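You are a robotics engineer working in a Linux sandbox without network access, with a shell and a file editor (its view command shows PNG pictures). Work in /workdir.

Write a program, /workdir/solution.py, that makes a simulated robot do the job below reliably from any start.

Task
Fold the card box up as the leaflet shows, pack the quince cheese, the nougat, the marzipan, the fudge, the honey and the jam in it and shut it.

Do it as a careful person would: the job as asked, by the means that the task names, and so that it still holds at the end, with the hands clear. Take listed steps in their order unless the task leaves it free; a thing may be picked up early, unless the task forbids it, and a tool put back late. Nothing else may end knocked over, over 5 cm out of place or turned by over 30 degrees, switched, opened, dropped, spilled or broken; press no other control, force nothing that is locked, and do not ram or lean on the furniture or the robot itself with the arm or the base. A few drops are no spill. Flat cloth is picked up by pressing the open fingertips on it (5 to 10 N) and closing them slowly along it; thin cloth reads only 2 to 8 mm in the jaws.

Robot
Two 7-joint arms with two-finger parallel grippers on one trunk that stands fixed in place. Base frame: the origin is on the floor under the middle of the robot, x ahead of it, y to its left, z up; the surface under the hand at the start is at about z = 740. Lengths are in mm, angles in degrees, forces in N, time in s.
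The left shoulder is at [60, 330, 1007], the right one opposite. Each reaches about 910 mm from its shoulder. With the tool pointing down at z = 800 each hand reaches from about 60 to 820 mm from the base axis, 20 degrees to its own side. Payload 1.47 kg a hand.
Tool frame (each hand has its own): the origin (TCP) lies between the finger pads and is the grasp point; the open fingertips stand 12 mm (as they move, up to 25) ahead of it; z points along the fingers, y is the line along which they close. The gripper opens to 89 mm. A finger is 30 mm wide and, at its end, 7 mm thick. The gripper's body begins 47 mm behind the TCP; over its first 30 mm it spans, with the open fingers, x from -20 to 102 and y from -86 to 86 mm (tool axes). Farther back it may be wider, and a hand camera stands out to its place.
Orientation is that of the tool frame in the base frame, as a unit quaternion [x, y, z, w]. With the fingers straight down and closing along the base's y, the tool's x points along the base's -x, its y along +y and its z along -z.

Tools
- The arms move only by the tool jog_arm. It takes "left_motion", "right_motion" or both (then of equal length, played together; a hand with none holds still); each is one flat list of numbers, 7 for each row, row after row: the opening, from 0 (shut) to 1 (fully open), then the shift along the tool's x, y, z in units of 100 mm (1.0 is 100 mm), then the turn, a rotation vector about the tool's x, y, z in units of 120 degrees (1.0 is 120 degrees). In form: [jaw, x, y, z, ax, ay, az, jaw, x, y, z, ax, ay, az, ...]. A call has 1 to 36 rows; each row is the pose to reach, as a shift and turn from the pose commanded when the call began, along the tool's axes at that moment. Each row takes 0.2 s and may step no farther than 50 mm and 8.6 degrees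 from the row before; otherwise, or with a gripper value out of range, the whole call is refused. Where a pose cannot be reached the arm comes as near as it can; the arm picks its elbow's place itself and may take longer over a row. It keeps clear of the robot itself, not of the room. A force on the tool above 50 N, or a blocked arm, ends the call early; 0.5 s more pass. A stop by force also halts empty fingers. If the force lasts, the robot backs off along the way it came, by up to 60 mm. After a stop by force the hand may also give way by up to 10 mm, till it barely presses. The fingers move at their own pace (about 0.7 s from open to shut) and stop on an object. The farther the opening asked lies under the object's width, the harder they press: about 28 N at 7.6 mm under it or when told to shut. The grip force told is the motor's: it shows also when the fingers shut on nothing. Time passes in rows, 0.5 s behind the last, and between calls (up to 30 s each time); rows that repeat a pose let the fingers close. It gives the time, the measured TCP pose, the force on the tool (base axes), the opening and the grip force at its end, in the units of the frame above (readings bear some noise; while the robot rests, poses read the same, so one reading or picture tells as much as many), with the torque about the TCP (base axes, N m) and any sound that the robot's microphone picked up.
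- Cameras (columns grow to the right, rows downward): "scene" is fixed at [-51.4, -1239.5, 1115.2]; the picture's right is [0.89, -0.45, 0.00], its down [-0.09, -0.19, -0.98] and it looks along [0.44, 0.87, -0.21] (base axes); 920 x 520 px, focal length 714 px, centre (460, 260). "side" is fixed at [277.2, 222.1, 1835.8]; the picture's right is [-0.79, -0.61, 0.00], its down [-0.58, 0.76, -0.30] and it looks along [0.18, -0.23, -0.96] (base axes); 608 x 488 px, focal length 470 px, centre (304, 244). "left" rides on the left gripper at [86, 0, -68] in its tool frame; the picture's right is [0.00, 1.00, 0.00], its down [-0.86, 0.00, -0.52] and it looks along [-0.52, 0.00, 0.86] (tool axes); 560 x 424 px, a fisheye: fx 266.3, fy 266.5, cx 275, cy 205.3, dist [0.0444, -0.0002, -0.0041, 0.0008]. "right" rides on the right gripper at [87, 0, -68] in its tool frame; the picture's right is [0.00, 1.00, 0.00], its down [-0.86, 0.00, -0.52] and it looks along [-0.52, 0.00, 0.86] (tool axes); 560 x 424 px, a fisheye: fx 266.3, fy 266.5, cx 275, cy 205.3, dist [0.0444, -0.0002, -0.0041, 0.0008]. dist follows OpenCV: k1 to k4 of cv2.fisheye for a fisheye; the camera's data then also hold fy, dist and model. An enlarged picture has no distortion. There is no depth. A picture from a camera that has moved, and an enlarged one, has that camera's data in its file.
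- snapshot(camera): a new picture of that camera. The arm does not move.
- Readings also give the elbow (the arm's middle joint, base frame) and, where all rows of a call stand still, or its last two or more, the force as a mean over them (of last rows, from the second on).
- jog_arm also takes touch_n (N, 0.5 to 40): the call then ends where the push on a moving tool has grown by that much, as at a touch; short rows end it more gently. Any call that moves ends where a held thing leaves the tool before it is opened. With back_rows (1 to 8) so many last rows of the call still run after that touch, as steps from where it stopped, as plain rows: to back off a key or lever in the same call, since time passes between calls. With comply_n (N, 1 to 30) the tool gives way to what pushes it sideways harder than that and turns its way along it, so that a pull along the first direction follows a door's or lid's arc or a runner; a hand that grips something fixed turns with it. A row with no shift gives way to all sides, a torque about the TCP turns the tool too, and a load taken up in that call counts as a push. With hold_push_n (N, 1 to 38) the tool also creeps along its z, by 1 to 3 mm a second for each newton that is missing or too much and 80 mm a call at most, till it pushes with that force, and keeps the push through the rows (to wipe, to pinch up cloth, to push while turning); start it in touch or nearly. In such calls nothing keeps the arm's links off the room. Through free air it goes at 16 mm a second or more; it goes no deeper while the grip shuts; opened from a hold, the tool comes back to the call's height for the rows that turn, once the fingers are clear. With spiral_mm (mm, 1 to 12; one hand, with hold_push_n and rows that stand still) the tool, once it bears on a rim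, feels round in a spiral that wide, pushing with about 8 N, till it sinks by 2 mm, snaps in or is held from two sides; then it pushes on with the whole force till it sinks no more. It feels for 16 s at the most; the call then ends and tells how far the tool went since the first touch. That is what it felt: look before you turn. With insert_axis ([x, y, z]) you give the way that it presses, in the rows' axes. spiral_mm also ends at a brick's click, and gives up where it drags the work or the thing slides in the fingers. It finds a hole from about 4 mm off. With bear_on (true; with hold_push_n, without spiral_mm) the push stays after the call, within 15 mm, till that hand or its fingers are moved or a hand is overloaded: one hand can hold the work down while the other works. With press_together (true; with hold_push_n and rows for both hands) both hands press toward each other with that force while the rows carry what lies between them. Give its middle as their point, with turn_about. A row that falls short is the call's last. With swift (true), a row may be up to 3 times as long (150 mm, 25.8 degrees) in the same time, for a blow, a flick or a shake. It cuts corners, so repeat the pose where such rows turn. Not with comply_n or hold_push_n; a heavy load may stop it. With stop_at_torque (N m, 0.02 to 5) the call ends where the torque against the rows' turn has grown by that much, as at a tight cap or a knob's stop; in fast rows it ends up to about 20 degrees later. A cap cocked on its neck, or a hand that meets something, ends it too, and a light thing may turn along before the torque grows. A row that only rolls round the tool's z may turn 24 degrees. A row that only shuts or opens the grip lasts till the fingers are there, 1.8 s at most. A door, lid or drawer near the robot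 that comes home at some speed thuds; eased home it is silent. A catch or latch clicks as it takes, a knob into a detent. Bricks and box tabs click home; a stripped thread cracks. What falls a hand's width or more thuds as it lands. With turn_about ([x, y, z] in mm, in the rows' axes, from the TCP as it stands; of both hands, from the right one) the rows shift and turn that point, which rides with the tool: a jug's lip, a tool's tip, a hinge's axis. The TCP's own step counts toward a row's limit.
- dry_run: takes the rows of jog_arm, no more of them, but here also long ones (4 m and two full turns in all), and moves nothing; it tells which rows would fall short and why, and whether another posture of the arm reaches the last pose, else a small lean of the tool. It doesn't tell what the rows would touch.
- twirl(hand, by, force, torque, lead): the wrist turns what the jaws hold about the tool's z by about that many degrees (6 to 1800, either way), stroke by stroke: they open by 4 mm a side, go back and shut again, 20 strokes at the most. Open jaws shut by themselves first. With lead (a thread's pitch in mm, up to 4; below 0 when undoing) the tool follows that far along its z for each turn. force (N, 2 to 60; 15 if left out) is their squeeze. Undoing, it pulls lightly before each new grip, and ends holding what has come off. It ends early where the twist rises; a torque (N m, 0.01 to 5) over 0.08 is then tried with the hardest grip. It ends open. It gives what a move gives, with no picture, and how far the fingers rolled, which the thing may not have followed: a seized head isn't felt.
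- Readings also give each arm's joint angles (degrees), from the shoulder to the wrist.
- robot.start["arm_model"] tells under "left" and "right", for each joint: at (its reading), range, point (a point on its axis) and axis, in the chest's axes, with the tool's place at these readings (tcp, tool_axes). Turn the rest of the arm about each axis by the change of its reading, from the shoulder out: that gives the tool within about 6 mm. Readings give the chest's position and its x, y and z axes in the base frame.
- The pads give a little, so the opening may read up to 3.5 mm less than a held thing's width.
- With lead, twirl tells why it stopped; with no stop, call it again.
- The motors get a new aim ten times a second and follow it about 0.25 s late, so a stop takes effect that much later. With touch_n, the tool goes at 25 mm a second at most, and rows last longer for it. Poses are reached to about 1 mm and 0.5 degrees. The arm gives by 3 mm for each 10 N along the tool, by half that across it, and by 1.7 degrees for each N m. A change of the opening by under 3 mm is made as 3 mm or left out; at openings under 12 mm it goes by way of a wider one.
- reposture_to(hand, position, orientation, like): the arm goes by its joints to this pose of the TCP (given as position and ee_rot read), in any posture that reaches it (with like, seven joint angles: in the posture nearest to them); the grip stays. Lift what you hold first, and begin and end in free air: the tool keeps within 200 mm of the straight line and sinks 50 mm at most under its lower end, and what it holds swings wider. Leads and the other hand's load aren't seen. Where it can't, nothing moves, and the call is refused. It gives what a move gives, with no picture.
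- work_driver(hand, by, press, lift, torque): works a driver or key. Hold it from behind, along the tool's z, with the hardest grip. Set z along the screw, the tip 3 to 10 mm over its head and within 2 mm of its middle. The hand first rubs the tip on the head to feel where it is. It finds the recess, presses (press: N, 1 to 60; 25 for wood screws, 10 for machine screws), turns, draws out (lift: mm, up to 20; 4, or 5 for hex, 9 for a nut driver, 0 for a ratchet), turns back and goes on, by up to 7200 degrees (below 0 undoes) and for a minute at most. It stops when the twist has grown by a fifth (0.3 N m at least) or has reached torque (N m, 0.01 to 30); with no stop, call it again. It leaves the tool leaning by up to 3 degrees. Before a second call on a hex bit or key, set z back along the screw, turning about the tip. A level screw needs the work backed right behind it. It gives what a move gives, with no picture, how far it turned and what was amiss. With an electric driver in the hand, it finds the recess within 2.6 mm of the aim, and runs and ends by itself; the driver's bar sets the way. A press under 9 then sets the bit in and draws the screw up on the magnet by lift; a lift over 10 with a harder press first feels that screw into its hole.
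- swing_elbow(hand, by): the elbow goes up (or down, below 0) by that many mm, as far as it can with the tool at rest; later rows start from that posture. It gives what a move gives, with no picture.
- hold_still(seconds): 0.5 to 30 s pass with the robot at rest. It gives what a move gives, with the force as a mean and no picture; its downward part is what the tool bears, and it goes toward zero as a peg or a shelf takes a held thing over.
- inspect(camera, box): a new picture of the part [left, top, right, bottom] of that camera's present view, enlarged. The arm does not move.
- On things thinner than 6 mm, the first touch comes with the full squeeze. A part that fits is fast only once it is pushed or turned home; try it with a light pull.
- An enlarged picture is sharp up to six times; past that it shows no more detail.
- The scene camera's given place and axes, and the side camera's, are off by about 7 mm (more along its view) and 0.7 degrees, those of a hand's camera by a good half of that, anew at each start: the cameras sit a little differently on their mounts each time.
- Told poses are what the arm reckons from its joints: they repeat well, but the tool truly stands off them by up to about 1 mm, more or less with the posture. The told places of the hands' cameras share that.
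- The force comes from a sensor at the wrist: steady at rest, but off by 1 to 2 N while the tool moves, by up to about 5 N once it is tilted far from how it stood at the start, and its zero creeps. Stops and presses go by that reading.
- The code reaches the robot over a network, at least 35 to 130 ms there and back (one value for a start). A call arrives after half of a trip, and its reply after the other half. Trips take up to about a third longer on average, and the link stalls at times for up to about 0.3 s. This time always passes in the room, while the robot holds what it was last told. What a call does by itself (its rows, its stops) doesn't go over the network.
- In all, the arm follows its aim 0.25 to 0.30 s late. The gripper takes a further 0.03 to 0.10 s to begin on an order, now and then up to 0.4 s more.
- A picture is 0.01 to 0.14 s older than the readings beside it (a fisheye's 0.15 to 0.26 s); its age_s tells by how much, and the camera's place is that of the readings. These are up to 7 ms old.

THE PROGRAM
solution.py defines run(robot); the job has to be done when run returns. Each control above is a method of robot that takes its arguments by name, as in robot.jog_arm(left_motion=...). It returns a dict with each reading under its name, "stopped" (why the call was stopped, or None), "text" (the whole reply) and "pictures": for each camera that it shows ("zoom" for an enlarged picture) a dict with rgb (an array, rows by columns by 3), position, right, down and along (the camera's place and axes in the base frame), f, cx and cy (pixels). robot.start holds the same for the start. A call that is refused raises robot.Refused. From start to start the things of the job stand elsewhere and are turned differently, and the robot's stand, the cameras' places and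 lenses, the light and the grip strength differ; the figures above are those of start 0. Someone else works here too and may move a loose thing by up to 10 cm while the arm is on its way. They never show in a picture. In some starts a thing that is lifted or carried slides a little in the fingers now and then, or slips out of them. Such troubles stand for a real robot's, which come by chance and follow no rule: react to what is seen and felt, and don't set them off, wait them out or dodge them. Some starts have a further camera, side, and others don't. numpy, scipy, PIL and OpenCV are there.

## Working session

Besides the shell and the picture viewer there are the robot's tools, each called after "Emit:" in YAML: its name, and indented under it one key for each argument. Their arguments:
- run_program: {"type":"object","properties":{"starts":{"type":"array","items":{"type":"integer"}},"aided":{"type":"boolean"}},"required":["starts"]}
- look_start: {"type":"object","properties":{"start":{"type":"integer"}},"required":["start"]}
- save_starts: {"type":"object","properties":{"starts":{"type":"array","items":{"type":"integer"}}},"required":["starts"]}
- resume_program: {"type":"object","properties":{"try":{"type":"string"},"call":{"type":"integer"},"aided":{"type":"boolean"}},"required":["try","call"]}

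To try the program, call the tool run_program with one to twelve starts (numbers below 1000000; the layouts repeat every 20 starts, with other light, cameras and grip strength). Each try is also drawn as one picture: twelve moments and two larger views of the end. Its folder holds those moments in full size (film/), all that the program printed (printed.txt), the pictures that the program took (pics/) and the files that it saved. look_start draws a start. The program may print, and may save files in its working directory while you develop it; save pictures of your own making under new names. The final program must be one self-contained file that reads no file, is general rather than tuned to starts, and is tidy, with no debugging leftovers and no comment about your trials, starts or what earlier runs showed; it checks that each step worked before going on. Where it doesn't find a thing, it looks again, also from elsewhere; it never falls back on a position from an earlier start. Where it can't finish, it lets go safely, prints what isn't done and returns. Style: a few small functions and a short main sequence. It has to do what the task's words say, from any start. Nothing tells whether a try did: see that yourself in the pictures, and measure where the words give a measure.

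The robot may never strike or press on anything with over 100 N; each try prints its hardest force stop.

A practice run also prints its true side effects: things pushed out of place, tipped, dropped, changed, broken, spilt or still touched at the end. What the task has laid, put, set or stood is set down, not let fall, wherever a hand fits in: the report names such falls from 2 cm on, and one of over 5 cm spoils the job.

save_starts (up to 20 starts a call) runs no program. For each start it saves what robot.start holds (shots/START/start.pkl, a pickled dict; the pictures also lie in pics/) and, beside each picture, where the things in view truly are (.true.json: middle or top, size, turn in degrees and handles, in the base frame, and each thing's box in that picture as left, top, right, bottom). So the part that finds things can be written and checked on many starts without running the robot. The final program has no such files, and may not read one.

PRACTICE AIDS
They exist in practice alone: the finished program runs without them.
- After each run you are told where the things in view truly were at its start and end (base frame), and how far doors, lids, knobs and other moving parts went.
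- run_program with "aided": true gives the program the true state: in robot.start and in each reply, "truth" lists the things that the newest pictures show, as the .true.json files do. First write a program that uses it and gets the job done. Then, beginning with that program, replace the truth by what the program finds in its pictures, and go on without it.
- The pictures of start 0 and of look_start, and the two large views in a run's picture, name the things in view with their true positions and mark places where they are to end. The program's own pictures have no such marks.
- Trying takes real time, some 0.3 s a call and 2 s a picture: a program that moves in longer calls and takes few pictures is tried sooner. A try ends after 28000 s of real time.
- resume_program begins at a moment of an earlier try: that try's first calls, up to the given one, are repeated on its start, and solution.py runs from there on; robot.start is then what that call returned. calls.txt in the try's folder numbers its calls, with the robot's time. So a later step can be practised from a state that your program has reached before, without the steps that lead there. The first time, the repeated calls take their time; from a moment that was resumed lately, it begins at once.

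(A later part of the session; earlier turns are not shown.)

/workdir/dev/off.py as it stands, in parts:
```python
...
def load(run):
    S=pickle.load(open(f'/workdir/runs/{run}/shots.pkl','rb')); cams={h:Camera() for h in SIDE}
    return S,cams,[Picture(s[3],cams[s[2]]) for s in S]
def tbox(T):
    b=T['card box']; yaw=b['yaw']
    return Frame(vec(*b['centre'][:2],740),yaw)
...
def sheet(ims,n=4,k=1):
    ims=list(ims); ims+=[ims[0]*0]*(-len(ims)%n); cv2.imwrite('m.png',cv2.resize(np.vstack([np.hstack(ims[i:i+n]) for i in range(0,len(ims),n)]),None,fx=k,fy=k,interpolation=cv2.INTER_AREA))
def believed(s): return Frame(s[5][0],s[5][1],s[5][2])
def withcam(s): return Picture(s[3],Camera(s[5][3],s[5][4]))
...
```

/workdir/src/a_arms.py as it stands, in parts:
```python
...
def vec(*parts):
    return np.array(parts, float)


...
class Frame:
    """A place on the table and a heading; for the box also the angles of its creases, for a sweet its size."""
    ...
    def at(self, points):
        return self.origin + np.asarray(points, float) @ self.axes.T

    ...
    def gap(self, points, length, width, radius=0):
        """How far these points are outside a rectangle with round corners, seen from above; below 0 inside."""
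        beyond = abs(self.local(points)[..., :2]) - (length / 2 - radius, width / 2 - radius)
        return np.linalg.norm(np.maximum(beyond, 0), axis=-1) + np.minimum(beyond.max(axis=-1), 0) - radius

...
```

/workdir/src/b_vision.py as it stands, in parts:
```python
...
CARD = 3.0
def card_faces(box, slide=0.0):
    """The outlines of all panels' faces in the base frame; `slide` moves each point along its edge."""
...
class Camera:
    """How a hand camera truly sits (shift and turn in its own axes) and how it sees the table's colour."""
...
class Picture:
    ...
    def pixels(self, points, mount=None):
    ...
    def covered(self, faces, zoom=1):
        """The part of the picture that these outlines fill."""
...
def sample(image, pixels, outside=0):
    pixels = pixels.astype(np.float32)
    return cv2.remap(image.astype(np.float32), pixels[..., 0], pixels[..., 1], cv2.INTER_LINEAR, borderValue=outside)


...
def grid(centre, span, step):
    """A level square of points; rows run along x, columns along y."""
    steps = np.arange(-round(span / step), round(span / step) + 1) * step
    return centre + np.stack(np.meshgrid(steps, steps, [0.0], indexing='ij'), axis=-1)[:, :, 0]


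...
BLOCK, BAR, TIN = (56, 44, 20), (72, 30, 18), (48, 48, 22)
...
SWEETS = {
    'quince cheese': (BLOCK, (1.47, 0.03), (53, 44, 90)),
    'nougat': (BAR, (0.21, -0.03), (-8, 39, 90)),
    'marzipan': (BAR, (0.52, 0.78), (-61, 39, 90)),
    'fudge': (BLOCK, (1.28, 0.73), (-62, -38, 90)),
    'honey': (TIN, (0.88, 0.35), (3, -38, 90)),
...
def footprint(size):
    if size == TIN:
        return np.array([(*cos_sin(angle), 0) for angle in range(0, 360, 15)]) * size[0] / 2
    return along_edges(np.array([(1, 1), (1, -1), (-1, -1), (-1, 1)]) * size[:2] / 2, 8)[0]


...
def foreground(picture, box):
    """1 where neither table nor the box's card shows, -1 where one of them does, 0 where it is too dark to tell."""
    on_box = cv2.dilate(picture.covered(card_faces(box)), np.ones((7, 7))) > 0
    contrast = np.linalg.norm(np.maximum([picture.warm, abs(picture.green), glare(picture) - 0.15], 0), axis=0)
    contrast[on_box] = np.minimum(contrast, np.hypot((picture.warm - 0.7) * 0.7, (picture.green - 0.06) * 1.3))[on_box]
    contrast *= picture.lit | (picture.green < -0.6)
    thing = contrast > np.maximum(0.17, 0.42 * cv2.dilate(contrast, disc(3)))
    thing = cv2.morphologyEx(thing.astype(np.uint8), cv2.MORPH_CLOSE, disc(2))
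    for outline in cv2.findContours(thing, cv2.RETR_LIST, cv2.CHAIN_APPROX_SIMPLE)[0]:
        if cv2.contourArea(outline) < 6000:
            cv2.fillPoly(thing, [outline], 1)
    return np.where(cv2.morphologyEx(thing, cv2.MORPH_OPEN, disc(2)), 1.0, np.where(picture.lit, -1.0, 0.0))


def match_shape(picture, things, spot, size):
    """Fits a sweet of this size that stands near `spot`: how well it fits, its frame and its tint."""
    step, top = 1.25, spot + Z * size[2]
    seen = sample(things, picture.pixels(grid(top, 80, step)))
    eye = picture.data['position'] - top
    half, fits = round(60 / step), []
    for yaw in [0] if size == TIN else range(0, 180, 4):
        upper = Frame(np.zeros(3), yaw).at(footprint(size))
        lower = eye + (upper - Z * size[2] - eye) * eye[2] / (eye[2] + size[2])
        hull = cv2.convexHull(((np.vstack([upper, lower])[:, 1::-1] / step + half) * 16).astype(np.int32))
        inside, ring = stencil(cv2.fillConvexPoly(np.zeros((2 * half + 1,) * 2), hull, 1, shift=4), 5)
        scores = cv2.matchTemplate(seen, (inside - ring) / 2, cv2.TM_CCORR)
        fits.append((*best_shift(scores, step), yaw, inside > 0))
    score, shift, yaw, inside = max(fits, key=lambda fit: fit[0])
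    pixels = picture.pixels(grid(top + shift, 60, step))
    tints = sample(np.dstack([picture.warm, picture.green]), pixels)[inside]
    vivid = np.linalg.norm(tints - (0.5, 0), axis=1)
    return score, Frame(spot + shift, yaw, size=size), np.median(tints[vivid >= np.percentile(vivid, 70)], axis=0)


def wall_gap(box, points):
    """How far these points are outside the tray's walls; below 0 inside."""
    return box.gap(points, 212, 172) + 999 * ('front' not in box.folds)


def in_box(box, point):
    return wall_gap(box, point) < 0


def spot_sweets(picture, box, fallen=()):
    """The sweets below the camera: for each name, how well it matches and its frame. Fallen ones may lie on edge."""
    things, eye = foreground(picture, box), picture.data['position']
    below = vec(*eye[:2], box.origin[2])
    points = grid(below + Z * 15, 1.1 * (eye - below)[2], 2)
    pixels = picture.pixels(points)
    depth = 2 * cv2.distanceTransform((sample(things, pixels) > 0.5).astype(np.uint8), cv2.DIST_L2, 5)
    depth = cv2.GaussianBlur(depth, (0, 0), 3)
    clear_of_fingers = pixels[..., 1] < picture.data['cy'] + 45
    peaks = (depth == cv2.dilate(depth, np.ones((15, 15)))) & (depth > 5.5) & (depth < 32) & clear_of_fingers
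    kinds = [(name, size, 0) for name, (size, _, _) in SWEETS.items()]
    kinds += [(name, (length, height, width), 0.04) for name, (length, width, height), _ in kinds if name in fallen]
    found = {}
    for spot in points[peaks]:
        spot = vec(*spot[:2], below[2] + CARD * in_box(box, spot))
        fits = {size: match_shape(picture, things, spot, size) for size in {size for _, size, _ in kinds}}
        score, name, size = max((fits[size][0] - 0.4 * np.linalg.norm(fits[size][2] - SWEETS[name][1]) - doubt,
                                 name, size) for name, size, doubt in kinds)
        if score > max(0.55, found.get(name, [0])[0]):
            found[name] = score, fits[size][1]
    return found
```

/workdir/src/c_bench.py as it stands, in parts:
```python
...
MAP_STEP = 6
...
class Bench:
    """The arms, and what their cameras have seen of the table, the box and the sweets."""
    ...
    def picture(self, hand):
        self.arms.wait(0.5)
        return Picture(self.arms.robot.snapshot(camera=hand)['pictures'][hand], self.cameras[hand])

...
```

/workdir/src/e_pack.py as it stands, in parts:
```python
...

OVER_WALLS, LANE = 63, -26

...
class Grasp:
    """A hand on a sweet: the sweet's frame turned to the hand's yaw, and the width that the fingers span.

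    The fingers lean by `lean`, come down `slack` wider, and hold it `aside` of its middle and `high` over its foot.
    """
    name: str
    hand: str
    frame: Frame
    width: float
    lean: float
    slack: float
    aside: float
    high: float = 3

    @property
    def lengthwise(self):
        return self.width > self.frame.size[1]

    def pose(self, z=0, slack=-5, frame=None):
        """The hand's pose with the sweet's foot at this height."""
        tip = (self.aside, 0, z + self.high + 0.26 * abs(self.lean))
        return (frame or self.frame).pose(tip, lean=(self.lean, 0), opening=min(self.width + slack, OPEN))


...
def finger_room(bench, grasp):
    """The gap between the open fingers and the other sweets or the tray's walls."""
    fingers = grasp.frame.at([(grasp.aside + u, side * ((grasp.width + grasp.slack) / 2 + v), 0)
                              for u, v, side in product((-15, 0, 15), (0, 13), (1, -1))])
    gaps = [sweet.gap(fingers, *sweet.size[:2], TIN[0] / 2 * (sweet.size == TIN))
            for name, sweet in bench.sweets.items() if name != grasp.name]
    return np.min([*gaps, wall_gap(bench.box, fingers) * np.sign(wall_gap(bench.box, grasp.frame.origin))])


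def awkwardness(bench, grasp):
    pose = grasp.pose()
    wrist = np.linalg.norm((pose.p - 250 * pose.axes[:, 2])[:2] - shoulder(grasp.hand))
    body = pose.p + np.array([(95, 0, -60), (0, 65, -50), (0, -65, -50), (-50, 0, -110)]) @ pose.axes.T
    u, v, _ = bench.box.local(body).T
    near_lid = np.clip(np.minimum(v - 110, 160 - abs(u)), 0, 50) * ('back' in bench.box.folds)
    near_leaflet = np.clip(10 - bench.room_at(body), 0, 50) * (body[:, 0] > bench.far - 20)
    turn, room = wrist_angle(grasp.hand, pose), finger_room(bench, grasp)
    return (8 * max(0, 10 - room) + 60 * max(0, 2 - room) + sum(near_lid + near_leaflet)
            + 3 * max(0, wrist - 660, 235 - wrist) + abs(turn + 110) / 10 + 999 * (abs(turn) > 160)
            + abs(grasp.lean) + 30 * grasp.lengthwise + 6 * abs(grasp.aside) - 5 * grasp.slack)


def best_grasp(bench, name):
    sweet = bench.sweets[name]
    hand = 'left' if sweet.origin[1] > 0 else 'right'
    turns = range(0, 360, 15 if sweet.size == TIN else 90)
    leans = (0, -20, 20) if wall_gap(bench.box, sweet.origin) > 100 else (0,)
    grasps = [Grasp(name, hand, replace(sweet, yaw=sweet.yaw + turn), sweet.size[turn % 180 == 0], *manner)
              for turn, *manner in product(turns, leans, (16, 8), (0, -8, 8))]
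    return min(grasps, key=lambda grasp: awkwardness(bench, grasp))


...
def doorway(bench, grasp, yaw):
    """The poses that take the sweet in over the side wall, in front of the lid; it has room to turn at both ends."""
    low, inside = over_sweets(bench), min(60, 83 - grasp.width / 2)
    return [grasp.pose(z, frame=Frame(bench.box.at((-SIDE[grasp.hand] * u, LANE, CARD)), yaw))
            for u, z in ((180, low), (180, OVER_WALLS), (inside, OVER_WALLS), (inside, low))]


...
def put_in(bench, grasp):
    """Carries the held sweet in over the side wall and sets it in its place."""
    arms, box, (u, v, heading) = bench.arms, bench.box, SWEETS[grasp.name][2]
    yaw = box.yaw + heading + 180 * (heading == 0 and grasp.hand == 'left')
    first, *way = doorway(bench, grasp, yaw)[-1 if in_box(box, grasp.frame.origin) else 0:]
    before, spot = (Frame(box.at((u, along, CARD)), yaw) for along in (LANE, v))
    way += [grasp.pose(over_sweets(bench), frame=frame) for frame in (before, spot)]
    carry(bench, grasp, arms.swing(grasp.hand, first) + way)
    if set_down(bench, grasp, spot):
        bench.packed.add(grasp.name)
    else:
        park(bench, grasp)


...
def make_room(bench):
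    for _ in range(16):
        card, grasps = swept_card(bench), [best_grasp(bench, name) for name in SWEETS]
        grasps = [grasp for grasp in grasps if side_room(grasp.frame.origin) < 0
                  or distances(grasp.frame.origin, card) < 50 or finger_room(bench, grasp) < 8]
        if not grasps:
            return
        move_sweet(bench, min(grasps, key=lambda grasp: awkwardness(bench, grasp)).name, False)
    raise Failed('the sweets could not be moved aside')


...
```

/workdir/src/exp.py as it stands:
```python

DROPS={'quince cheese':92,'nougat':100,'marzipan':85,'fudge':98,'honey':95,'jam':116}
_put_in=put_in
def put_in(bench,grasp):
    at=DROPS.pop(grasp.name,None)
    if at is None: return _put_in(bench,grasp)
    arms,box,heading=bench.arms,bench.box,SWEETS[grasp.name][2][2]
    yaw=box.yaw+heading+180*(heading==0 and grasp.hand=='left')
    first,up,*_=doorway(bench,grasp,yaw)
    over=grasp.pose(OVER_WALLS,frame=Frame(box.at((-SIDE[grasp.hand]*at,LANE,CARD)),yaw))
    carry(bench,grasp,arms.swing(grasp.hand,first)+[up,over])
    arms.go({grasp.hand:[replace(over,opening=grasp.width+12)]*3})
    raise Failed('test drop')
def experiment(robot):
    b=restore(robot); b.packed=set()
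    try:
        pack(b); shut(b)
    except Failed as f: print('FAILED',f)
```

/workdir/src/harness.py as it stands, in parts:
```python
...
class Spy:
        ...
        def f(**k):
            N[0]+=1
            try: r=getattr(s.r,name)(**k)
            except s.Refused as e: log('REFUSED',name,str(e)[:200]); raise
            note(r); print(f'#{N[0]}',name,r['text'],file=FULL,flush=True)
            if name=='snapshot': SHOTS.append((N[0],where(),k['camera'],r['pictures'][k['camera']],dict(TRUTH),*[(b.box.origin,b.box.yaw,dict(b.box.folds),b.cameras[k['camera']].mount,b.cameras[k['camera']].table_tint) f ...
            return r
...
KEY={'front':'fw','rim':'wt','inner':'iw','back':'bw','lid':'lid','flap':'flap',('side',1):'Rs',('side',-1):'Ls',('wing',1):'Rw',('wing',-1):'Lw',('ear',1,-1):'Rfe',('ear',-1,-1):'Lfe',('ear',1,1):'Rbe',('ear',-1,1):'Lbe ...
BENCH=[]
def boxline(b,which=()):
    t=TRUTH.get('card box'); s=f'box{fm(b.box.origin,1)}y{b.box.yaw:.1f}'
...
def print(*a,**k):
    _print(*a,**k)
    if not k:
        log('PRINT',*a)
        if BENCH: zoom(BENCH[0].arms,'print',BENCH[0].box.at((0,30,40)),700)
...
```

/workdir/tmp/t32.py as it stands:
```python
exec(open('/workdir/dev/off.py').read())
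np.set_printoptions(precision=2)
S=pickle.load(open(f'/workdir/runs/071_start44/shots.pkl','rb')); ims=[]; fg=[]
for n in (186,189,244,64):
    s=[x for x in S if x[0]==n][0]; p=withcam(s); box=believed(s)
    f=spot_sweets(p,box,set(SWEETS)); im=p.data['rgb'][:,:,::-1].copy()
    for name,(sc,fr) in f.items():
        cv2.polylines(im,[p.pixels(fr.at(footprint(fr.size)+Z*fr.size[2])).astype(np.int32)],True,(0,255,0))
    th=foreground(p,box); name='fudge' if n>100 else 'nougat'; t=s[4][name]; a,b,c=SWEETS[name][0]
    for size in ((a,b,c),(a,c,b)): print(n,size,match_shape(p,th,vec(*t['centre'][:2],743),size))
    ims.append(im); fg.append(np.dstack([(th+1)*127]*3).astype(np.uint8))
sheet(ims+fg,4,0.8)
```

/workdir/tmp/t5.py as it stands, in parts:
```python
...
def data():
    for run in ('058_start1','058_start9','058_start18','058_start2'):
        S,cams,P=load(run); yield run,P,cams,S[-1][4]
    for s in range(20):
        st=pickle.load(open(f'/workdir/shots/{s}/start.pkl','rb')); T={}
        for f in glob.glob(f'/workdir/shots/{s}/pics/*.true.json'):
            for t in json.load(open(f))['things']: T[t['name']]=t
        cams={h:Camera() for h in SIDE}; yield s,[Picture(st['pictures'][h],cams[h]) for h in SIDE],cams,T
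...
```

View /workdir/tmp/m.png

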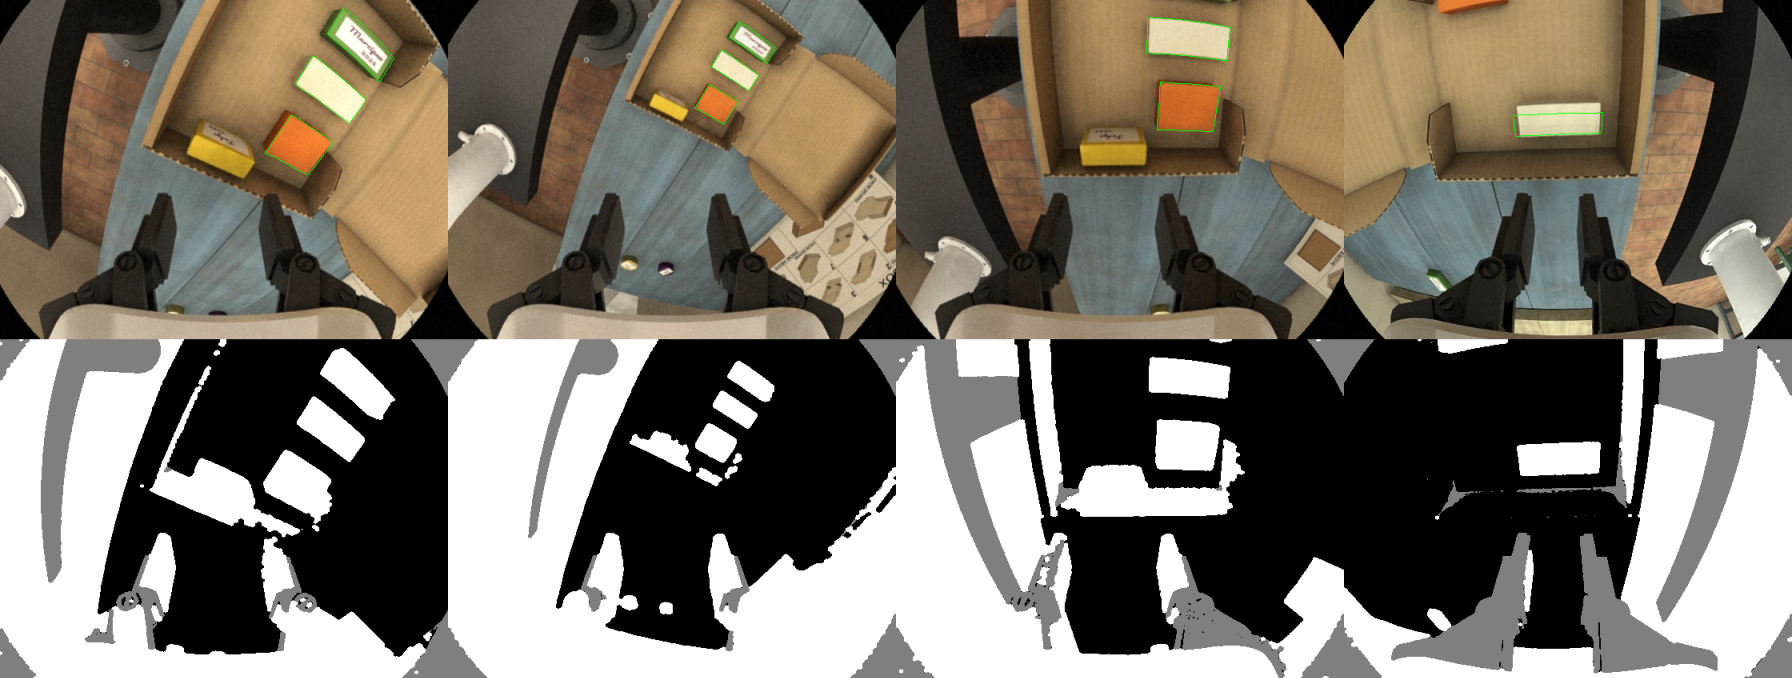

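```bash
cd /workdir && cat > tmp/t33.py <<'E'
exec(open('/workdir/dev/off.py').read())
np.set_printoptions(precision=2)
for r,ns in (('071_start44',(186,244,64,126)),('069_start45',(567,570)),('069_start26',None),('069_start21',None),('064_start0',None),('065_start39',None)):
  S=pickle.load(open(f'/workdir/runs/{r}/shots.pkl','rb'))
  for s in [x for x in S if (x[0] in ns if ns else x[1].startswith('count_in'))]:
    p=withcam(s); box=believed(s); m=cv2.erode(p.covered(card_faces(box)),np.ones((9,9)))>0; m[235:]=0
    for n,(size,_,_) in SWEETS.items():
        t=s[4][n]; f=Frame(vec(*t['centre'][:2],740),t['yaw']+90*(size==BAR)); fp=footprint(size)*1.2
        hull=cv2.convexHull(p.pixels(np.vstack([f.at(fp),f.at(fp+Z*(45 if t['tilt']==90 else 26))])).astype(np.int32))
        mm=cv2.fillConvexPoly(np.zeros(p.lit.shape,np.uint8),hull,1)>0
        if n[0]=='q' and (mm&m).any(): q=mm&m&(p.warm>1.3); qq=(np.percentile(p.light[q],[10,50,90]),np.percentile(p.warm[q],[10,50,90])) if q.any() else 0
        m&=~mm
    out=''
    for a in np.arange(-1.1,0.8,0.3):
        k=m&(p.light>a)&(p.light<a+.3)
        if k.sum()>60: out+=f' L{a+.15:.2f}:w{np.median(p.warm[k]):.2f}-{np.percentile(p.warm[k],95):.2f},g{np.median(p.green[k]):.2f}'
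    print(r[4:],s[0],s[2][0],out,qq)
E
python3 tmp/t33.py
```

```text
start44 64 l  L-0.95:w0.83-1.01,g0.07 L-0.65:w0.81-1.00,g0.06 L-0.35:w0.69-0.81,g0.04 L-0.05:w0.68-0.71,g0.06 L0.25:w0.67-0.68,g0.05 (array([-0.73, -0.1 ,  0.01]), array([1.54, 1.61, 1.93]))
start44 126 l  L-0.95:w0.86-1.01,g0.09 L-0.65:w0.82-1.00,g0.07 L-0.35:w0.69-0.75,g0.04 L-0.05:w0.68-0.71,g0.06 L0.25:w0.66-0.68,g0.05 (array([-0.75, -0.03, -0.01]), array([1.52, 1.6 , 1.72]))
start44 186 r  L-0.95:w0.95-1.06,g0.11 L-0.65:w0.86-1.03,g0.08 L-0.35:w0.80-0.97,g0.06 L-0.05:w0.71-0.84,g0.05 L0.25:w0.69-0.73,g0.06 L0.55:w0.67-0.70,g0.06 (array([-0.33,  0.3 ,  0.37]), array([1.54, 1.65, 1.74]))
start44 244 r  L-0.95:w1.00-1.15,g0.10 L-0.65:w0.98-1.10,g0.09 L-0.35:w0.90-1.04,g0.07 L-0.05:w0.72-0.79,g0.05 L0.25:w0.69-0.72,g0.07 L0.55:w0.65-0.67,g0.04 (array([-0.1 ,  0.16,  0.22]), array([1.56, 1.67, 1.75]))
start45 567 l  L-0.95:w0.79-0.94,g0.08 L-0.65:w0.82-0.92,g0.06 L-0.35:w0.75-0.89,g0.05 L-0.05:w0.72-0.75,g0.05 L0.25:w0.70-0.73,g0.06 (array([-0.73, -0.66, -0.09]), array([1.56, 1.92, 2.13]))
start45 570 l  L-0.95:w0.82-0.93,g0.08 L-0.65:w0.83-0.90,g0.06 L-0.35:w0.70-0.88,g0.05 L-0.05:w0.71-0.74,g0.05 L0.25:w0.70-0.72,g0.06 (array([-0.69, -0.28,  0.05]), array([1.34, 1.54, 1.99]))
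start26 602 l  L-0.95:w0.91-1.00,g0.09 L-0.65:w0.85-0.95,g0.06 L-0.35:w0.71-0.87,g0.04 L-0.05:w0.69-0.72,g0.07 L0.25:w0.68-0.70,g0.08 (array([-0.68,  0.04,  0.14]), array([1.35, 1.44, 1.84]))
start21 593 l  L-0.95:w0.81-0.91,g0.07 L-0.65:w0.73-0.86,g0.05 L-0.35:w0.70-0.77,g0.06 L-0.05:w0.68-0.70,g0.08 (array([-0.78, -0.43, -0.08]), array([1.31, 1.42, 1.84]))
start0 526 l  L-0.95:w0.87-0.94,g0.06 L-0.65:w0.85-0.91,g0.05 L-0.35:w0.71-0.87,g0.04 L-0.05:w0.72-0.74,g0.04 L0.25:w0.66-0.71,g0.03 (array([-0.74, -0.03,  0.1 ]), array([1.36, 1.51, 1.76]))
start39 564 l  L-0.95:w0.80-0.87,g0.06 L-0.65:w0.73-0.83,g0.05 L-0.35:w0.70-0.78,g0.05 L-0.05:w0.69-0.71,g0.07 (array([-0.69, -0.1 ,  0.06]), array([1.33, 1.41, 1.61]))
```

```bash
cd /workdir && python3 - <<'E'
def sub(f,a,b,n=1):
    s=open(f).read(); assert s.count(a)==n,(f,a,s.count(a)); open(f,'w').write(s.replace(a,b))
B,P='src/b_vision.py','src/e_pack.py'
sub(B,'''    contrast[on_box] = np.minimum(contrast, np.hypot((picture.warm - 0.7) * 0.7, (picture.green - 0.06) * 1.3))[on_box]
''','''    to_card = np.hypot((picture.warm - np.clip(picture.warm, 0.7, 1)) * 0.7, (picture.green - 0.06) * 1.3)
    contrast[on_box] = np.minimum(contrast, to_card)[on_box]
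''')
sub(B,"(length, height, width), 0.04)","(length, height, width), 0.06)")
sub(B,"(53, 44, 90)","(50, 46, 90)"); sub(B,"(-8, 39, 90)","(-7, 40, 90)"); sub(B,"(-61, 39, 90)","(-57, 40, 90)")
sub(P,"OVER_WALLS, LANE = 63, -26","OVER_WALLS = 63")
sub(P,'''    def pose(self, z=0, slack=-5, frame=None):''','''    @property
    def lane(self):
        """Where along the box the sweet comes in; there is room for a finger between it and the front wall."""
        return self.frame.size[0] / 2 - 61

    def pose(self, z=0, slack=-5, frame=None):''')
sub(P,"u, LANE, CARD","u, grasp.lane, CARD"); sub(P,"in (LANE, v)","in (grasp.lane, v)")
sub(P,'''    """The gap between the open fingers and the other sweets or the tray's walls."""
    fingers = grasp.frame.at([(grasp.aside + u, side * ((grasp.width + grasp.slack) / 2 + v), 0)
                              for u, v, side in product((-15, 0, 15), (0, 13), (1, -1))])
    gaps = [sweet.gap(fingers, *sweet.size[:2], TIN[0] / 2 * (sweet.size == TIN))
''','''    """The gap between the open fingers and the tray's walls, or between their thinner tips and the other sweets."""
    tips, fingers = (grasp.frame.at([(grasp.aside + u, side * ((grasp.width + grasp.slack) / 2 + v), 0)
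                                     for u, v, side in product((-15, 0, 15), (0, thick), (1, -1))]) for thick in (7, 13))
    gaps = [sweet.gap(tips, *sweet.size[:2], TIN[0] / 2 * (sweet.size == TIN))
''')
sub(P,"(16, 8), (0, -8, 8))","(16, 9), (0, -6, 6, -12, 12))")
sub(P,"60 * max(0, 2 - room)","60 * max(0, 3 - room)")
sub(P,"finger_room(bench, grasp) < 8]","finger_room(bench, grasp) < 12]")
sub(B,"return box.gap(points, 212, 172)","return box.gap(points, 210, 166)")
H='src/harness.py'
sub(H,"            N[0]+=1\n","            N[0]+=1\n            if BENCH and BENCH[0].arms.reading['time_s']>LIMIT[0]: raise RuntimeError('time cap')\n")
sub(H,"BENCH=[]\n","BENCH=[]; LIMIT=[2000]\n")
sub('src/exp.py',"DROPS={'quince cheese':92,'nougat':100,'marzipan':85,'fudge':98,'honey':95,'jam':116}","DROPS={'marzipan':116,'fudge':98,'honey':85,'jam':100}; LIMIT[0]=1560")
sub('src/exp.py',"*at,LANE,","*at,grasp.lane,")
E
python3 tmp/t32.py; cat > tmp/t34.py <<'E'
exec(open('/workdir/dev/off.py').read())
import base64,zlib
s=pickle.load(open('/workdir/runs/071_start44/states.pkl','rb'))[240]
b=Bench.__new__(Bench); F=lambda t: Frame(vec(*t[0]),*t[1:]); b.box=F(s['box']); b.sweets={n:F(t) for n,t in s['sweets'].items()}; b.room=s['room'].astype(np.float32); b.near,b.far=s['near'],s['far']; b.map=grid(vec(470,-20,740),750,MAP_STEP)
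for n in list(SWEETS)[:3]:
    u,v,h=SWEETS[n][2]; b.sweets[n]=Frame(b.box.at((u,v,3)),b.box.yaw+h,size=SWEETS[n][0])
for name,size in (('fudge',BLOCK),('fudge',(56,20,44)),('honey',TIN)):
  for u in (-93,-82,-75,-68,-60,60,68,75,82,93):
    if abs(u)+size[1]/2>105: continue
    b.sweets['fudge']=b.sweets['honey']=Frame(vec(0,0,0),size=TIN)
    b.sweets[name]=Frame(b.box.at((u,size[0]/2-61,3)),b.box.yaw+90,size=size); t=time.time(); g=best_grasp(b,name)
    print(name,size,u,g.hand,round(g.frame.yaw-b.box.yaw),g.width,g.slack,g.aside,round(finger_room(b,g),1),round(time.time()-t,2))
E
python3 tmp/t34.py
```

```text
186 (56, 44, 20) (np.float32(0.6583022), Frame(origin=array([376.25, -82.5 , 743.  ]), yaw=156, folds={}, size=(56, 44, 20)), array([1.66, 1.03], dtype=float32))
186 (56, 20, 44) (np.float32(0.87590533), Frame(origin=array([370. , -72.5, 743. ]), yaw=0, folds={}, size=(56, 20, 44)), array([1.67, 1.04], dtype=float32))
189 (56, 44, 20) (np.float32(0.57523257), Frame(origin=array([373.75, -80.  , 743.  ]), yaw=152, folds={}, size=(56, 44, 20)), array([1.47, 0.91], dtype=float32))
189 (56, 20, 44) (np.float32(0.8683293), Frame(origin=array([371.25, -75.  , 743.  ]), yaw=0, folds={}, size=(56, 20, 44)), array([1.49, 0.92], dtype=float32))
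244 (56, 44, 20) (np.float32(0.6430522), Frame(origin=array([368.25, -87.5 , 743.  ]), yaw=176, folds={}, size=(56, 44, 20)), array([1.66, 1.03], dtype=float32))
244 (56, 20, 44) (np.float32(0.6432456), Frame(origin=array([372. , -82.5, 743. ]), yaw=0, folds={}, size=(56, 20, 44)), array([1.66, 1.04], dtype=float32))
64 (72, 30, 18) (np.float32(0.7941127), Frame(origin=array([374.25,  91.5 , 743.  ]), yaw=176, folds={}, size=(72, 30, 18)), array([0.37, 0.03], dtype=float32))
64 (72, 18, 30) (np.float32(0.9046243), Frame(origin=array([374.25,  90.25, 743.  ]), yaw=0, folds={}, size=(72, 18, 30)), array([0.37, 0.02], dtype=float32))
fudge (56, 44, 20) -82 left 180 56 16 6 1.0 0.02
fudge (56, 44, 20) -75 left 180 56 16 12 0.0 0.01
fudge (56, 44, 20) -68 left 90 44 9 0 -2.5 0.01
fudge (56, 44, 20) -60 left 90 44 9 0 5.5 0.01
fudge (56, 44, 20) 60 right 90 44 9 0 5.5 0.01
fudge (56, 44, 20) 68 right 360 56 9 0 4.5 0.01
fudge (56, 44, 20) 75 right 360 56 9 0 4.5 0.01
fudge (56, 44, 20) 82 right 360 56 9 0 4.5 0.01
fudge (56, 20, 44) -93 left 180 56 16 -6 -0.0 0.01
fudge (56, 20, 44) -82 left 180 56 16 6 1.0 0.01
fudge (56, 20, 44) -75 left 90 20 9 0 2.5 0.01
fudge (56, 20, 44) -68 left 90 20 16 0 6.0 0.01
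fudge (56, 20, 44) -60 left 90 20 16 0 14.0 0.01
fudge (56, 20, 44) 60 right 90 20 16 0 14.0 0.01
fudge (56, 20, 44) 68 right 90 20 16 0 6.0 0.01
fudge (56, 20, 44) 75 right 360 56 9 0 4.5 0.01
fudge (56, 20, 44) 82 right 360 56 9 0 4.5 0.01
fudge (56, 20, 44) 93 right 360 56 9 -6 3.0 0.01
honey (48, 48, 22) -75 left 180 48 9 0 4.5 0.07
honey (48, 48, 22) -68 left 180 48 9 0 4.5 0.07
honey (48, 48, 22) -60 left 135 48 9 0 5.0 0.08
honey (48, 48, 22) 60 right 315 48 16 -6 6.8 0.07
honey (48, 48, 22) 68 right 360 48 9 0 4.5 0.07
honey (48, 48, 22) 75 right 360 48 9 0 4.5 0.07
```

View /workdir/tmp/m.png

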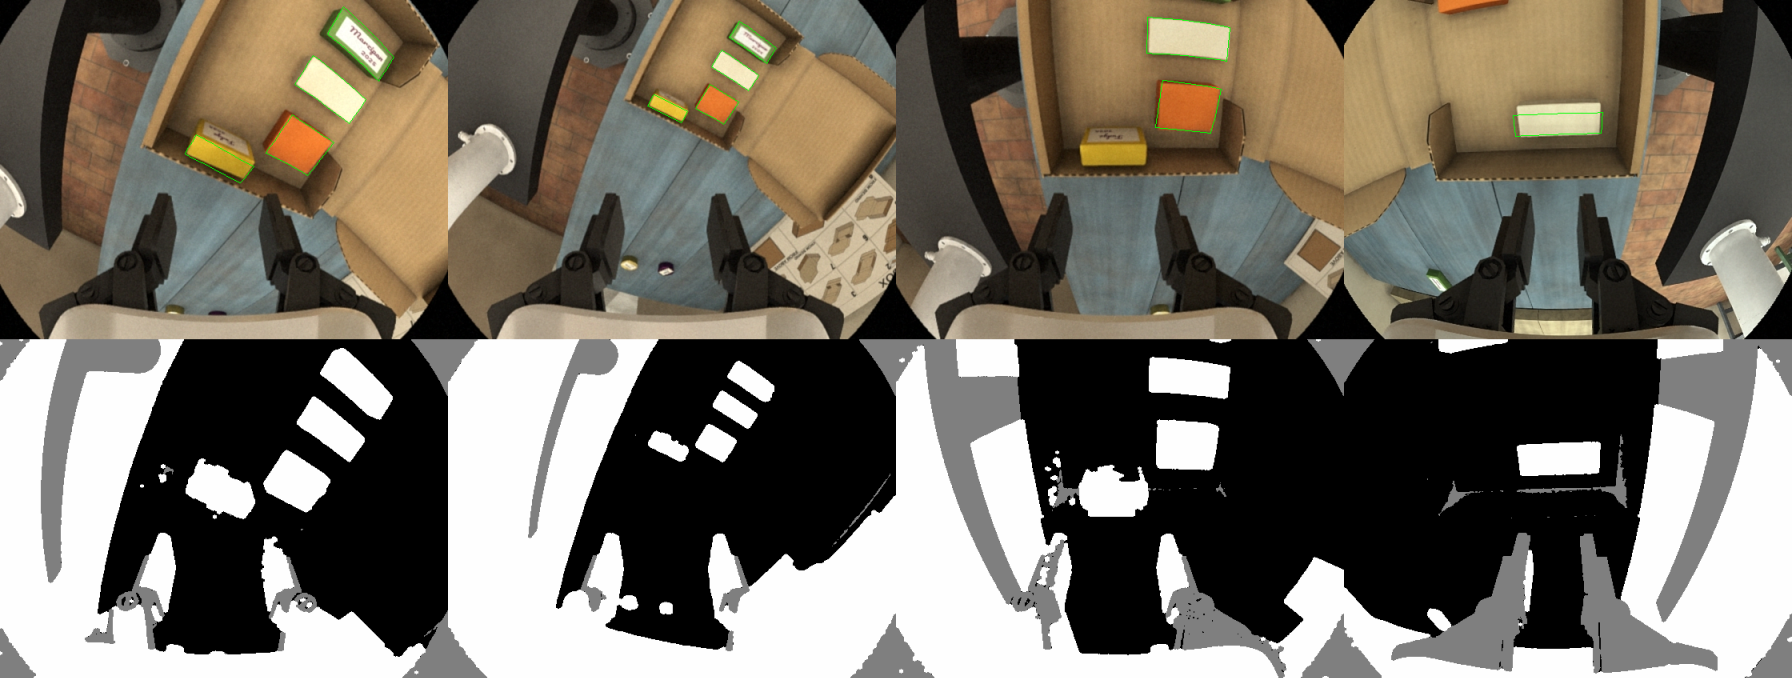

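```bash
cd /workdir && cat > tmp/t35.py <<'E'
exec(open('/workdir/dev/off.py').read())
np.set_printoptions(precision=2)
for r in sorted(glob.glob('/workdir/runs/0[67]*/shots.pkl')):
  S=pickle.load(open(r,'rb'))
  for s in [x for x in S if x[1].startswith('count_in') and len(x)>5 and len(x[5])>4 and '063' not in r]:
    p=withcam(s); box=believed(s); th=foreground(p,box); f=spot_sweets(p,box); o=''
    for n,(size,ref,_) in SWEETS.items():
        sc,fr,t=match_shape(p,th,vec(*s[4][n]['centre'][:2],743),size); o+=f' {n[:3]} {f.get(n,[0])[0]:.2f}{t-ref}'
    print(r.split('/')[3][4:],o)
E
python3 tmp/t35.py
```

```text
start0  qui 0.86[ 0.04 -0.03] nou 0.74[0.12 0.01] mar 0.90[ 0.01 -0.06] fud 0.86[0.11 0.03] hon 0.87[-0.13 -0.07] jam 0.89[-0.01 -0.02]
start18  qui 0.90[-0.03 -0.02] nou 0.76[0.   0.08] mar 0.90[-0.   -0.14] fud 0.88[0.04 0.04] hon 0.93[-0.03  0.02] jam 0.90[0.01 0.03]
start24  qui 0.86[-0.02 -0.02] nou 0.76[0.06 0.01] mar 0.90[-0.   -0.09] fud 0.86[0.09 0.03] hon 0.92[0.07 0.  ] jam 0.89[ 0.01 -0.01]
start29  qui 0.79[0.15 0.03] nou 0.70[0.12 0.01] mar 0.89[ 0.06 -0.02] fud 0.84[0.15 0.09] hon 0.89[-0.16 -0.04] jam 0.89[-0.01 -0.02]
start39  qui 0.82[-0.06  0.03] nou 0.75[-0.03 -0.02] mar 0.90[-0.  -0.1] fud 0.88[-0.09 -0.05] hon 0.62[-0.71 -0.41] jam 0.88[-0.01  0.04]
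start21  qui 0.00[-0.22  0.01] nou 0.75[-0.11 -0.01] mar 0.89[-0.  -0.1] fud 0.87[-0.06 -0.03] hon 0.92[-0.07 -0.01] jam 0.87[0.01 0.05]
start26  qui 0.86[-0.03  0.04] nou 0.78[-0.04  0.02] mar 0.89[ 0.04 -0.06] fud 0.87[-0.11 -0.03] hon 0.00[-0.81 -0.44] jam 0.86[-0.04  0.1 ]
start44  qui 0.87[0.03 0.01] nou 0.75[0.07 0.01] mar 0.94[ 0.03 -0.03] fud 0.86[0.09 0.06] hon 0.57[-0.77 -0.45] jam 0.87[-0.04  0.05]
```

```bash
cd /workdir && python3 - <<'E'
def sub(f,a,b,n=1):
    s=open(f).read(); assert s.count(a)==n,(f,a,s.count(a)); open(f,'w').write(s.replace(a,b))
B='src/b_vision.py'
sub(B,'''    tints = sample(np.dstack([picture.warm, picture.green]), pixels)[inside]
    vivid = np.linalg.norm(tints - (0.5, 0), axis=1)
    return score, Frame(spot + shift, yaw, size=size), np.median(tints[vivid >= np.percentile(vivid, 70)], axis=0)
''','''    return score, Frame(spot + shift, yaw, size=size), sample(np.dstack([picture.warm, picture.green]), pixels)[inside]


def miscolour(tints, name):
    """Small where the sweet's wrapper shows and little else but a white label."""
    to_wrapper, to_label = (np.linalg.norm(tints - tint, axis=1) for tint in (SWEETS[name][1], (0.15, -0.05)))
    return np.percentile(to_wrapper, 20) + np.minimum(to_wrapper, to_label).mean()
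''')
sub(B,"its frame and its tint.","its frame and the tints within it.")
sub(B,'''        score, name, size = max((fits[size][0] - 0.4 * np.linalg.norm(fits[size][2] - SWEETS[name][1]) - doubt,
                                 name, size) for name, size, doubt in kinds)''','''        score, name, size = max((fits[size][0] - 0.4 * miscolour(fits[size][2], name) - doubt, name, size)
                                for name, size, doubt in kinds)''')
E
cat > tmp/t36.py <<'E'
exec(open('/workdir/dev/off.py').read())
D=[]; ims=[]
for r in sorted(glob.glob('/workdir/runs/06[4-9]*/shots.pkl'))+['/workdir/runs/071_start44/shots.pkl']:
    S=pickle.load(open(r,'rb'))
    if '065_start21' in r: continue
    for s in S:
        w=s[1].split(':')[0]
        if w not in ('tour','sight','count_in','find') or s[5][4] is None or (s[0]>260 and '071' in r) or (s[0]>600 and 'start45' in r): continue
        mount=[x for x in S if x[2]==s[2]][-1][5][3]
        p=Picture(s[3],Camera(mount,s[5][4])); eye=p.data['position']; box=believed(s)
        if s[0]<47 and w=='tour': box=tbox(s[4])
        th=foreground(p,box)
        if w=='count_in' and 'start21' in r: ims+=[p.data['rgb'][:,:,::-1],np.dstack([(th+1)*127]*3).astype(np.uint8)]
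        for n,(size,_,_) in SWEETS.items():
            t=s[4].get(n)
            if not t: continue
            c=vec(*t['centre']); px=p.pixels(c[None])[0]
            if not(np.linalg.norm((c-eye)[:2])<0.9*(eye[2]-c[2]) and 50<px[0]<510 and 40<px[1]<235) or c[2]>770: continue
            sizes=[BLOCK,BAR,TIN]; true=size
            if t['tilt']==90: true=(size[0],size[2],size[1]); sizes.append(true)
            spot=vec(*c[:2],740+3*in_box(box,c))
            D.append((f"{r.split('/')[3]}#{s[0]}{w}",n,true,in_box(box,c),{z:(lambda m:(m[0],m[2]))(match_shape(p,th,spot,z)) for z in sizes}))
pickle.dump(D,open('tints.pkl','wb')); sheet(ims,2)
E
python3 tmp/t36.py; cat > tmp/t37.py <<'E'
exec(open('/workdir/dev/off.py').read())
np.set_printoptions(precision=2)
D=pickle.load(open('tints.pkl','rb'))
R={n:[] for n in SWEETS}
for tag,n,true,boxed,fits in D:
    own=fits[true][0]-0.4*miscolour(fits[true][1],n)
    oth,on=max((fits[z][0]-0.4*miscolour(fits[z][1],m),m) for m,(z,_,_) in SWEETS.items() if m!=n)
    R[n].append((own,own-oth,oth))
    if own<0.56 or own-oth<0.06: print(tag,n,true,boxed,f'fit{fits[true][0]:.2f} own{own:.2f} {on} {oth:.2f}')
for n,v in R.items():
    v=np.array(v); print(n,len(v),'own',np.percentile(v[:,0],[0,5,50]),'margin',np.percentile(v[:,1],[0,5,50]),'other',v[:,2].max().round(2))
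E
python3 tmp/t37.py
```

```text
064_start0#15tour quince cheese (56, 44, 20) False fit0.81 own0.52 fudge 0.26
064_start0#15tour marzipan (72, 30, 18) False fit0.88 own0.70 nougat 0.66
064_start0#24tour marzipan (72, 30, 18) False fit0.91 own0.73 nougat 0.70
064_start0#32tour jam (48, 48, 22) False fit0.78 own0.46 honey 0.29
064_start18#12tour marzipan (72, 30, 18) False fit0.91 own0.71 nougat 0.76
064_start18#15tour marzipan (72, 30, 18) False fit0.91 own0.74 nougat 0.75
064_start18#18tour marzipan (72, 30, 18) False fit0.91 own0.69 nougat 0.77
064_start18#24tour marzipan (72, 30, 18) False fit0.92 own0.72 nougat 0.78
064_start18#54sight marzipan (72, 30, 18) False fit0.93 own0.81 nougat 0.78
064_start18#415sight marzipan (72, 30, 18) False fit0.92 own0.81 nougat 0.75
064_start18#433sight marzipan (72, 30, 18) False fit0.90 own0.77 nougat 0.74
064_start18#540count_in marzipan (72, 30, 18) True fit0.93 own0.79 nougat 0.75
065_start24#15tour marzipan (72, 30, 18) False fit0.91 own0.74 nougat 0.75
065_start24#24tour marzipan (72, 30, 18) False fit0.86 own0.62 nougat 0.70
065_start24#65sight marzipan (72, 30, 18) False fit0.91 own0.78 nougat 0.75
065_start24#491sight marzipan (72, 30, 18) False fit0.92 own0.80 nougat 0.76
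065_start24#600count_in marzipan (72, 30, 18) True fit0.95 own0.81 nougat 0.78
065_start29#12tour marzipan (72, 30, 18) False fit0.89 own0.70 nougat 0.69
065_start29#18tour marzipan (72, 30, 18) False fit0.75 own0.51 nougat 0.59
065_start29#65sight jam (48, 48, 22) False fit0.66 own0.43 honey 0.09
065_start29#71sight fudge (56, 44, 20) False fit0.79 own0.54 quince cheese 0.26
065_start39#12tour quince cheese (56, 44, 20) False fit0.90 own0.56 fudge 0.39
065_start39#15tour marzipan (72, 30, 18) False fit0.91 own0.77 nougat 0.73
065_start39#24tour marzipan (72, 30, 18) False fit0.90 own0.75 nougat 0.71
065_start39#38tour jam (48, 48, 22) False fit0.79 own0.51 honey 0.24
065_start39#75sight marzipan (72, 30, 18) False fit0.92 own0.80 nougat 0.75
065_start39#457sight marzipan (72, 30, 18) False fit0.93 own0.82 nougat 0.76
065_start39#564count_in marzipan (72, 30, 18) True fit0.94 own0.80 nougat 0.76
069_start21#15tour marzipan (72, 30, 18) False fit0.90 own0.75 nougat 0.70
069_start21#24tour marzipan (72, 30, 18) False fit0.90 own0.75 nougat 0.70
069_start21#497find fudge (56, 44, 20) False fit0.64 own0.41 nougat 0.31
069_start21#501find fudge (56, 44, 20) False fit0.68 own0.35 nougat 0.36
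069_start21#501find honey (48, 48, 22) False fit0.61 own0.47 fudge 0.28
069_start21#504find fudge (56, 44, 20) False fit0.72 own0.51 nougat 0.32
069_start21#504find honey (48, 48, 22) False fit0.67 own0.51 fudge 0.26
069_start21#593count_in quince cheese (56, 44, 20) True fit0.60 own0.36 honey 0.38
069_start26#18tour marzipan (72, 30, 18) False fit0.89 own0.72 nougat 0.68
069_start44#15tour marzipan (72, 30, 18) False fit0.91 own0.76 nougat 0.72
069_start44#24tour marzipan (72, 30, 18) False fit0.89 own0.68 nougat 0.72
069_start45#12tour marzipan (72, 30, 18) False fit0.88 own0.67 nougat 0.72
069_start45#32tour jam (48, 48, 22) False fit0.81 own0.50 honey 0.34
069_start45#35tour jam (48, 48, 22) False fit0.78 own0.39 honey 0.29
069_start45#38tour fudge (56, 44, 20) False fit0.83 own0.53 quince cheese 0.34
069_start45#38tour jam (48, 48, 22) False fit0.82 own0.50 honey 0.30
069_start45#54find jam (48, 48, 22) False fit0.83 own0.49 honey 0.23
069_start45#65find jam (48, 48, 22) False fit0.83 own0.48 honey 0.27
069_start45#76find jam (48, 48, 22) False fit0.81 own0.46 honey 0.22
069_start45#110tour marzipan (72, 30, 18) False fit0.88 own0.66 nougat 0.73
069_start45#113tour marzipan (72, 30, 18) False fit0.89 own0.68 nougat 0.72
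069_start45#133tour jam (48, 48, 22) False fit0.76 own0.42 honey 0.28
069_start45#136tour jam (48, 48, 22) False fit0.76 own0.37 honey 0.29
069_start45#139tour jam (48, 48, 22) False fit0.81 own0.42 honey 0.29
069_start45#530find marzipan (72, 30, 18) False fit0.93 own0.83 nougat 0.77
069_start45#585tour quince cheese (56, 44, 20) True fit0.22 own-0.04 honey -0.14
069_start45#588tour marzipan (72, 18, 30) True fit0.52 own0.34 honey 0.05
069_start45#596tour quince cheese (56, 44, 20) True fit0.14 own-0.15 honey -0.14
069_start45#596tour marzipan (72, 18, 30) True fit0.48 own0.20 honey 0.18
069_start45#596tour jam (48, 48, 22) False fit0.76 own0.39 honey 0.28
069_start45#599tour jam (48, 48, 22) False fit0.77 own0.42 honey 0.28
071_start44#146find marzipan (72, 30, 18) False fit0.93 own0.82 nougat 0.76
071_start44#189find marzipan (72, 30, 18) True fit0.91 own0.73 nougat 0.72
071_start44#195tour marzipan (72, 30, 18) True fit0.84 own0.58 nougat 0.60
071_start44#198tour marzipan (72, 30, 18) True fit0.92 own0.72 nougat 0.72
071_start44#198tour fudge (56, 20, 44) True fit0.69 own0.50 quince cheese 0.18
071_start44#201tour marzipan (72, 30, 18) True fit0.95 own0.78 nougat 0.76
071_start44#204tour marzipan (72, 30, 18) True fit0.87 own0.68 nougat 0.69
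071_start44#204tour fudge (56, 20, 44) True fit0.65 own0.45 quince cheese 0.17
071_start44#207tour marzipan (72, 30, 18) True fit0.84 own0.55 nougat 0.59
071_start44#215tour marzipan (72, 30, 18) True fit0.88 own0.64 nougat 0.66
071_start44#215tour fudge (56, 20, 44) True fit0.72 own0.56 honey 0.09
071_start44#218tour fudge (56, 20, 44) True fit0.61 own0.48 marzipan 0.18
071_start44#221tour marzipan (72, 30, 18) True fit0.88 own0.62 nougat 0.65
071_start44#244find fudge (56, 20, 44) True fit0.64 own0.31 honey 0.23
071_start44#247find fudge (56, 20, 44) True fit0.65 own0.49 honey 0.20
071_start44#253tour marzipan (72, 30, 18) True fit0.82 own0.56 nougat 0.58
071_start44#256tour marzipan (72, 30, 18) True fit0.90 own0.70 nougat 0.71
071_start44#256tour fudge (56, 20, 44) True fit0.68 own0.48 quince cheese 0.24
071_start44#259tour marzipan (72, 30, 18) True fit0.94 own0.78 nougat 0.78
quince cheese 68 own [-0.15  0.54  0.7 ] margin [-0.02  0.12  0.31] other 0.48
nougat 71 own [0.6  0.62 0.83] margin [0.25 0.27 0.29] other 0.58
marzipan 79 own [0.2  0.56 0.77] margin [-0.09 -0.06  0.05] other 0.78
fudge 56 own [0.31 0.44 0.66] margin [-0.01  0.15  0.28] other 0.48
honey 48 own [0.47 0.61 0.76] margin [0.18 0.29 0.46] other 0.41
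jam 49 own [0.37 0.4  0.63] margin [0.08 0.12 0.34] other 0.37
```

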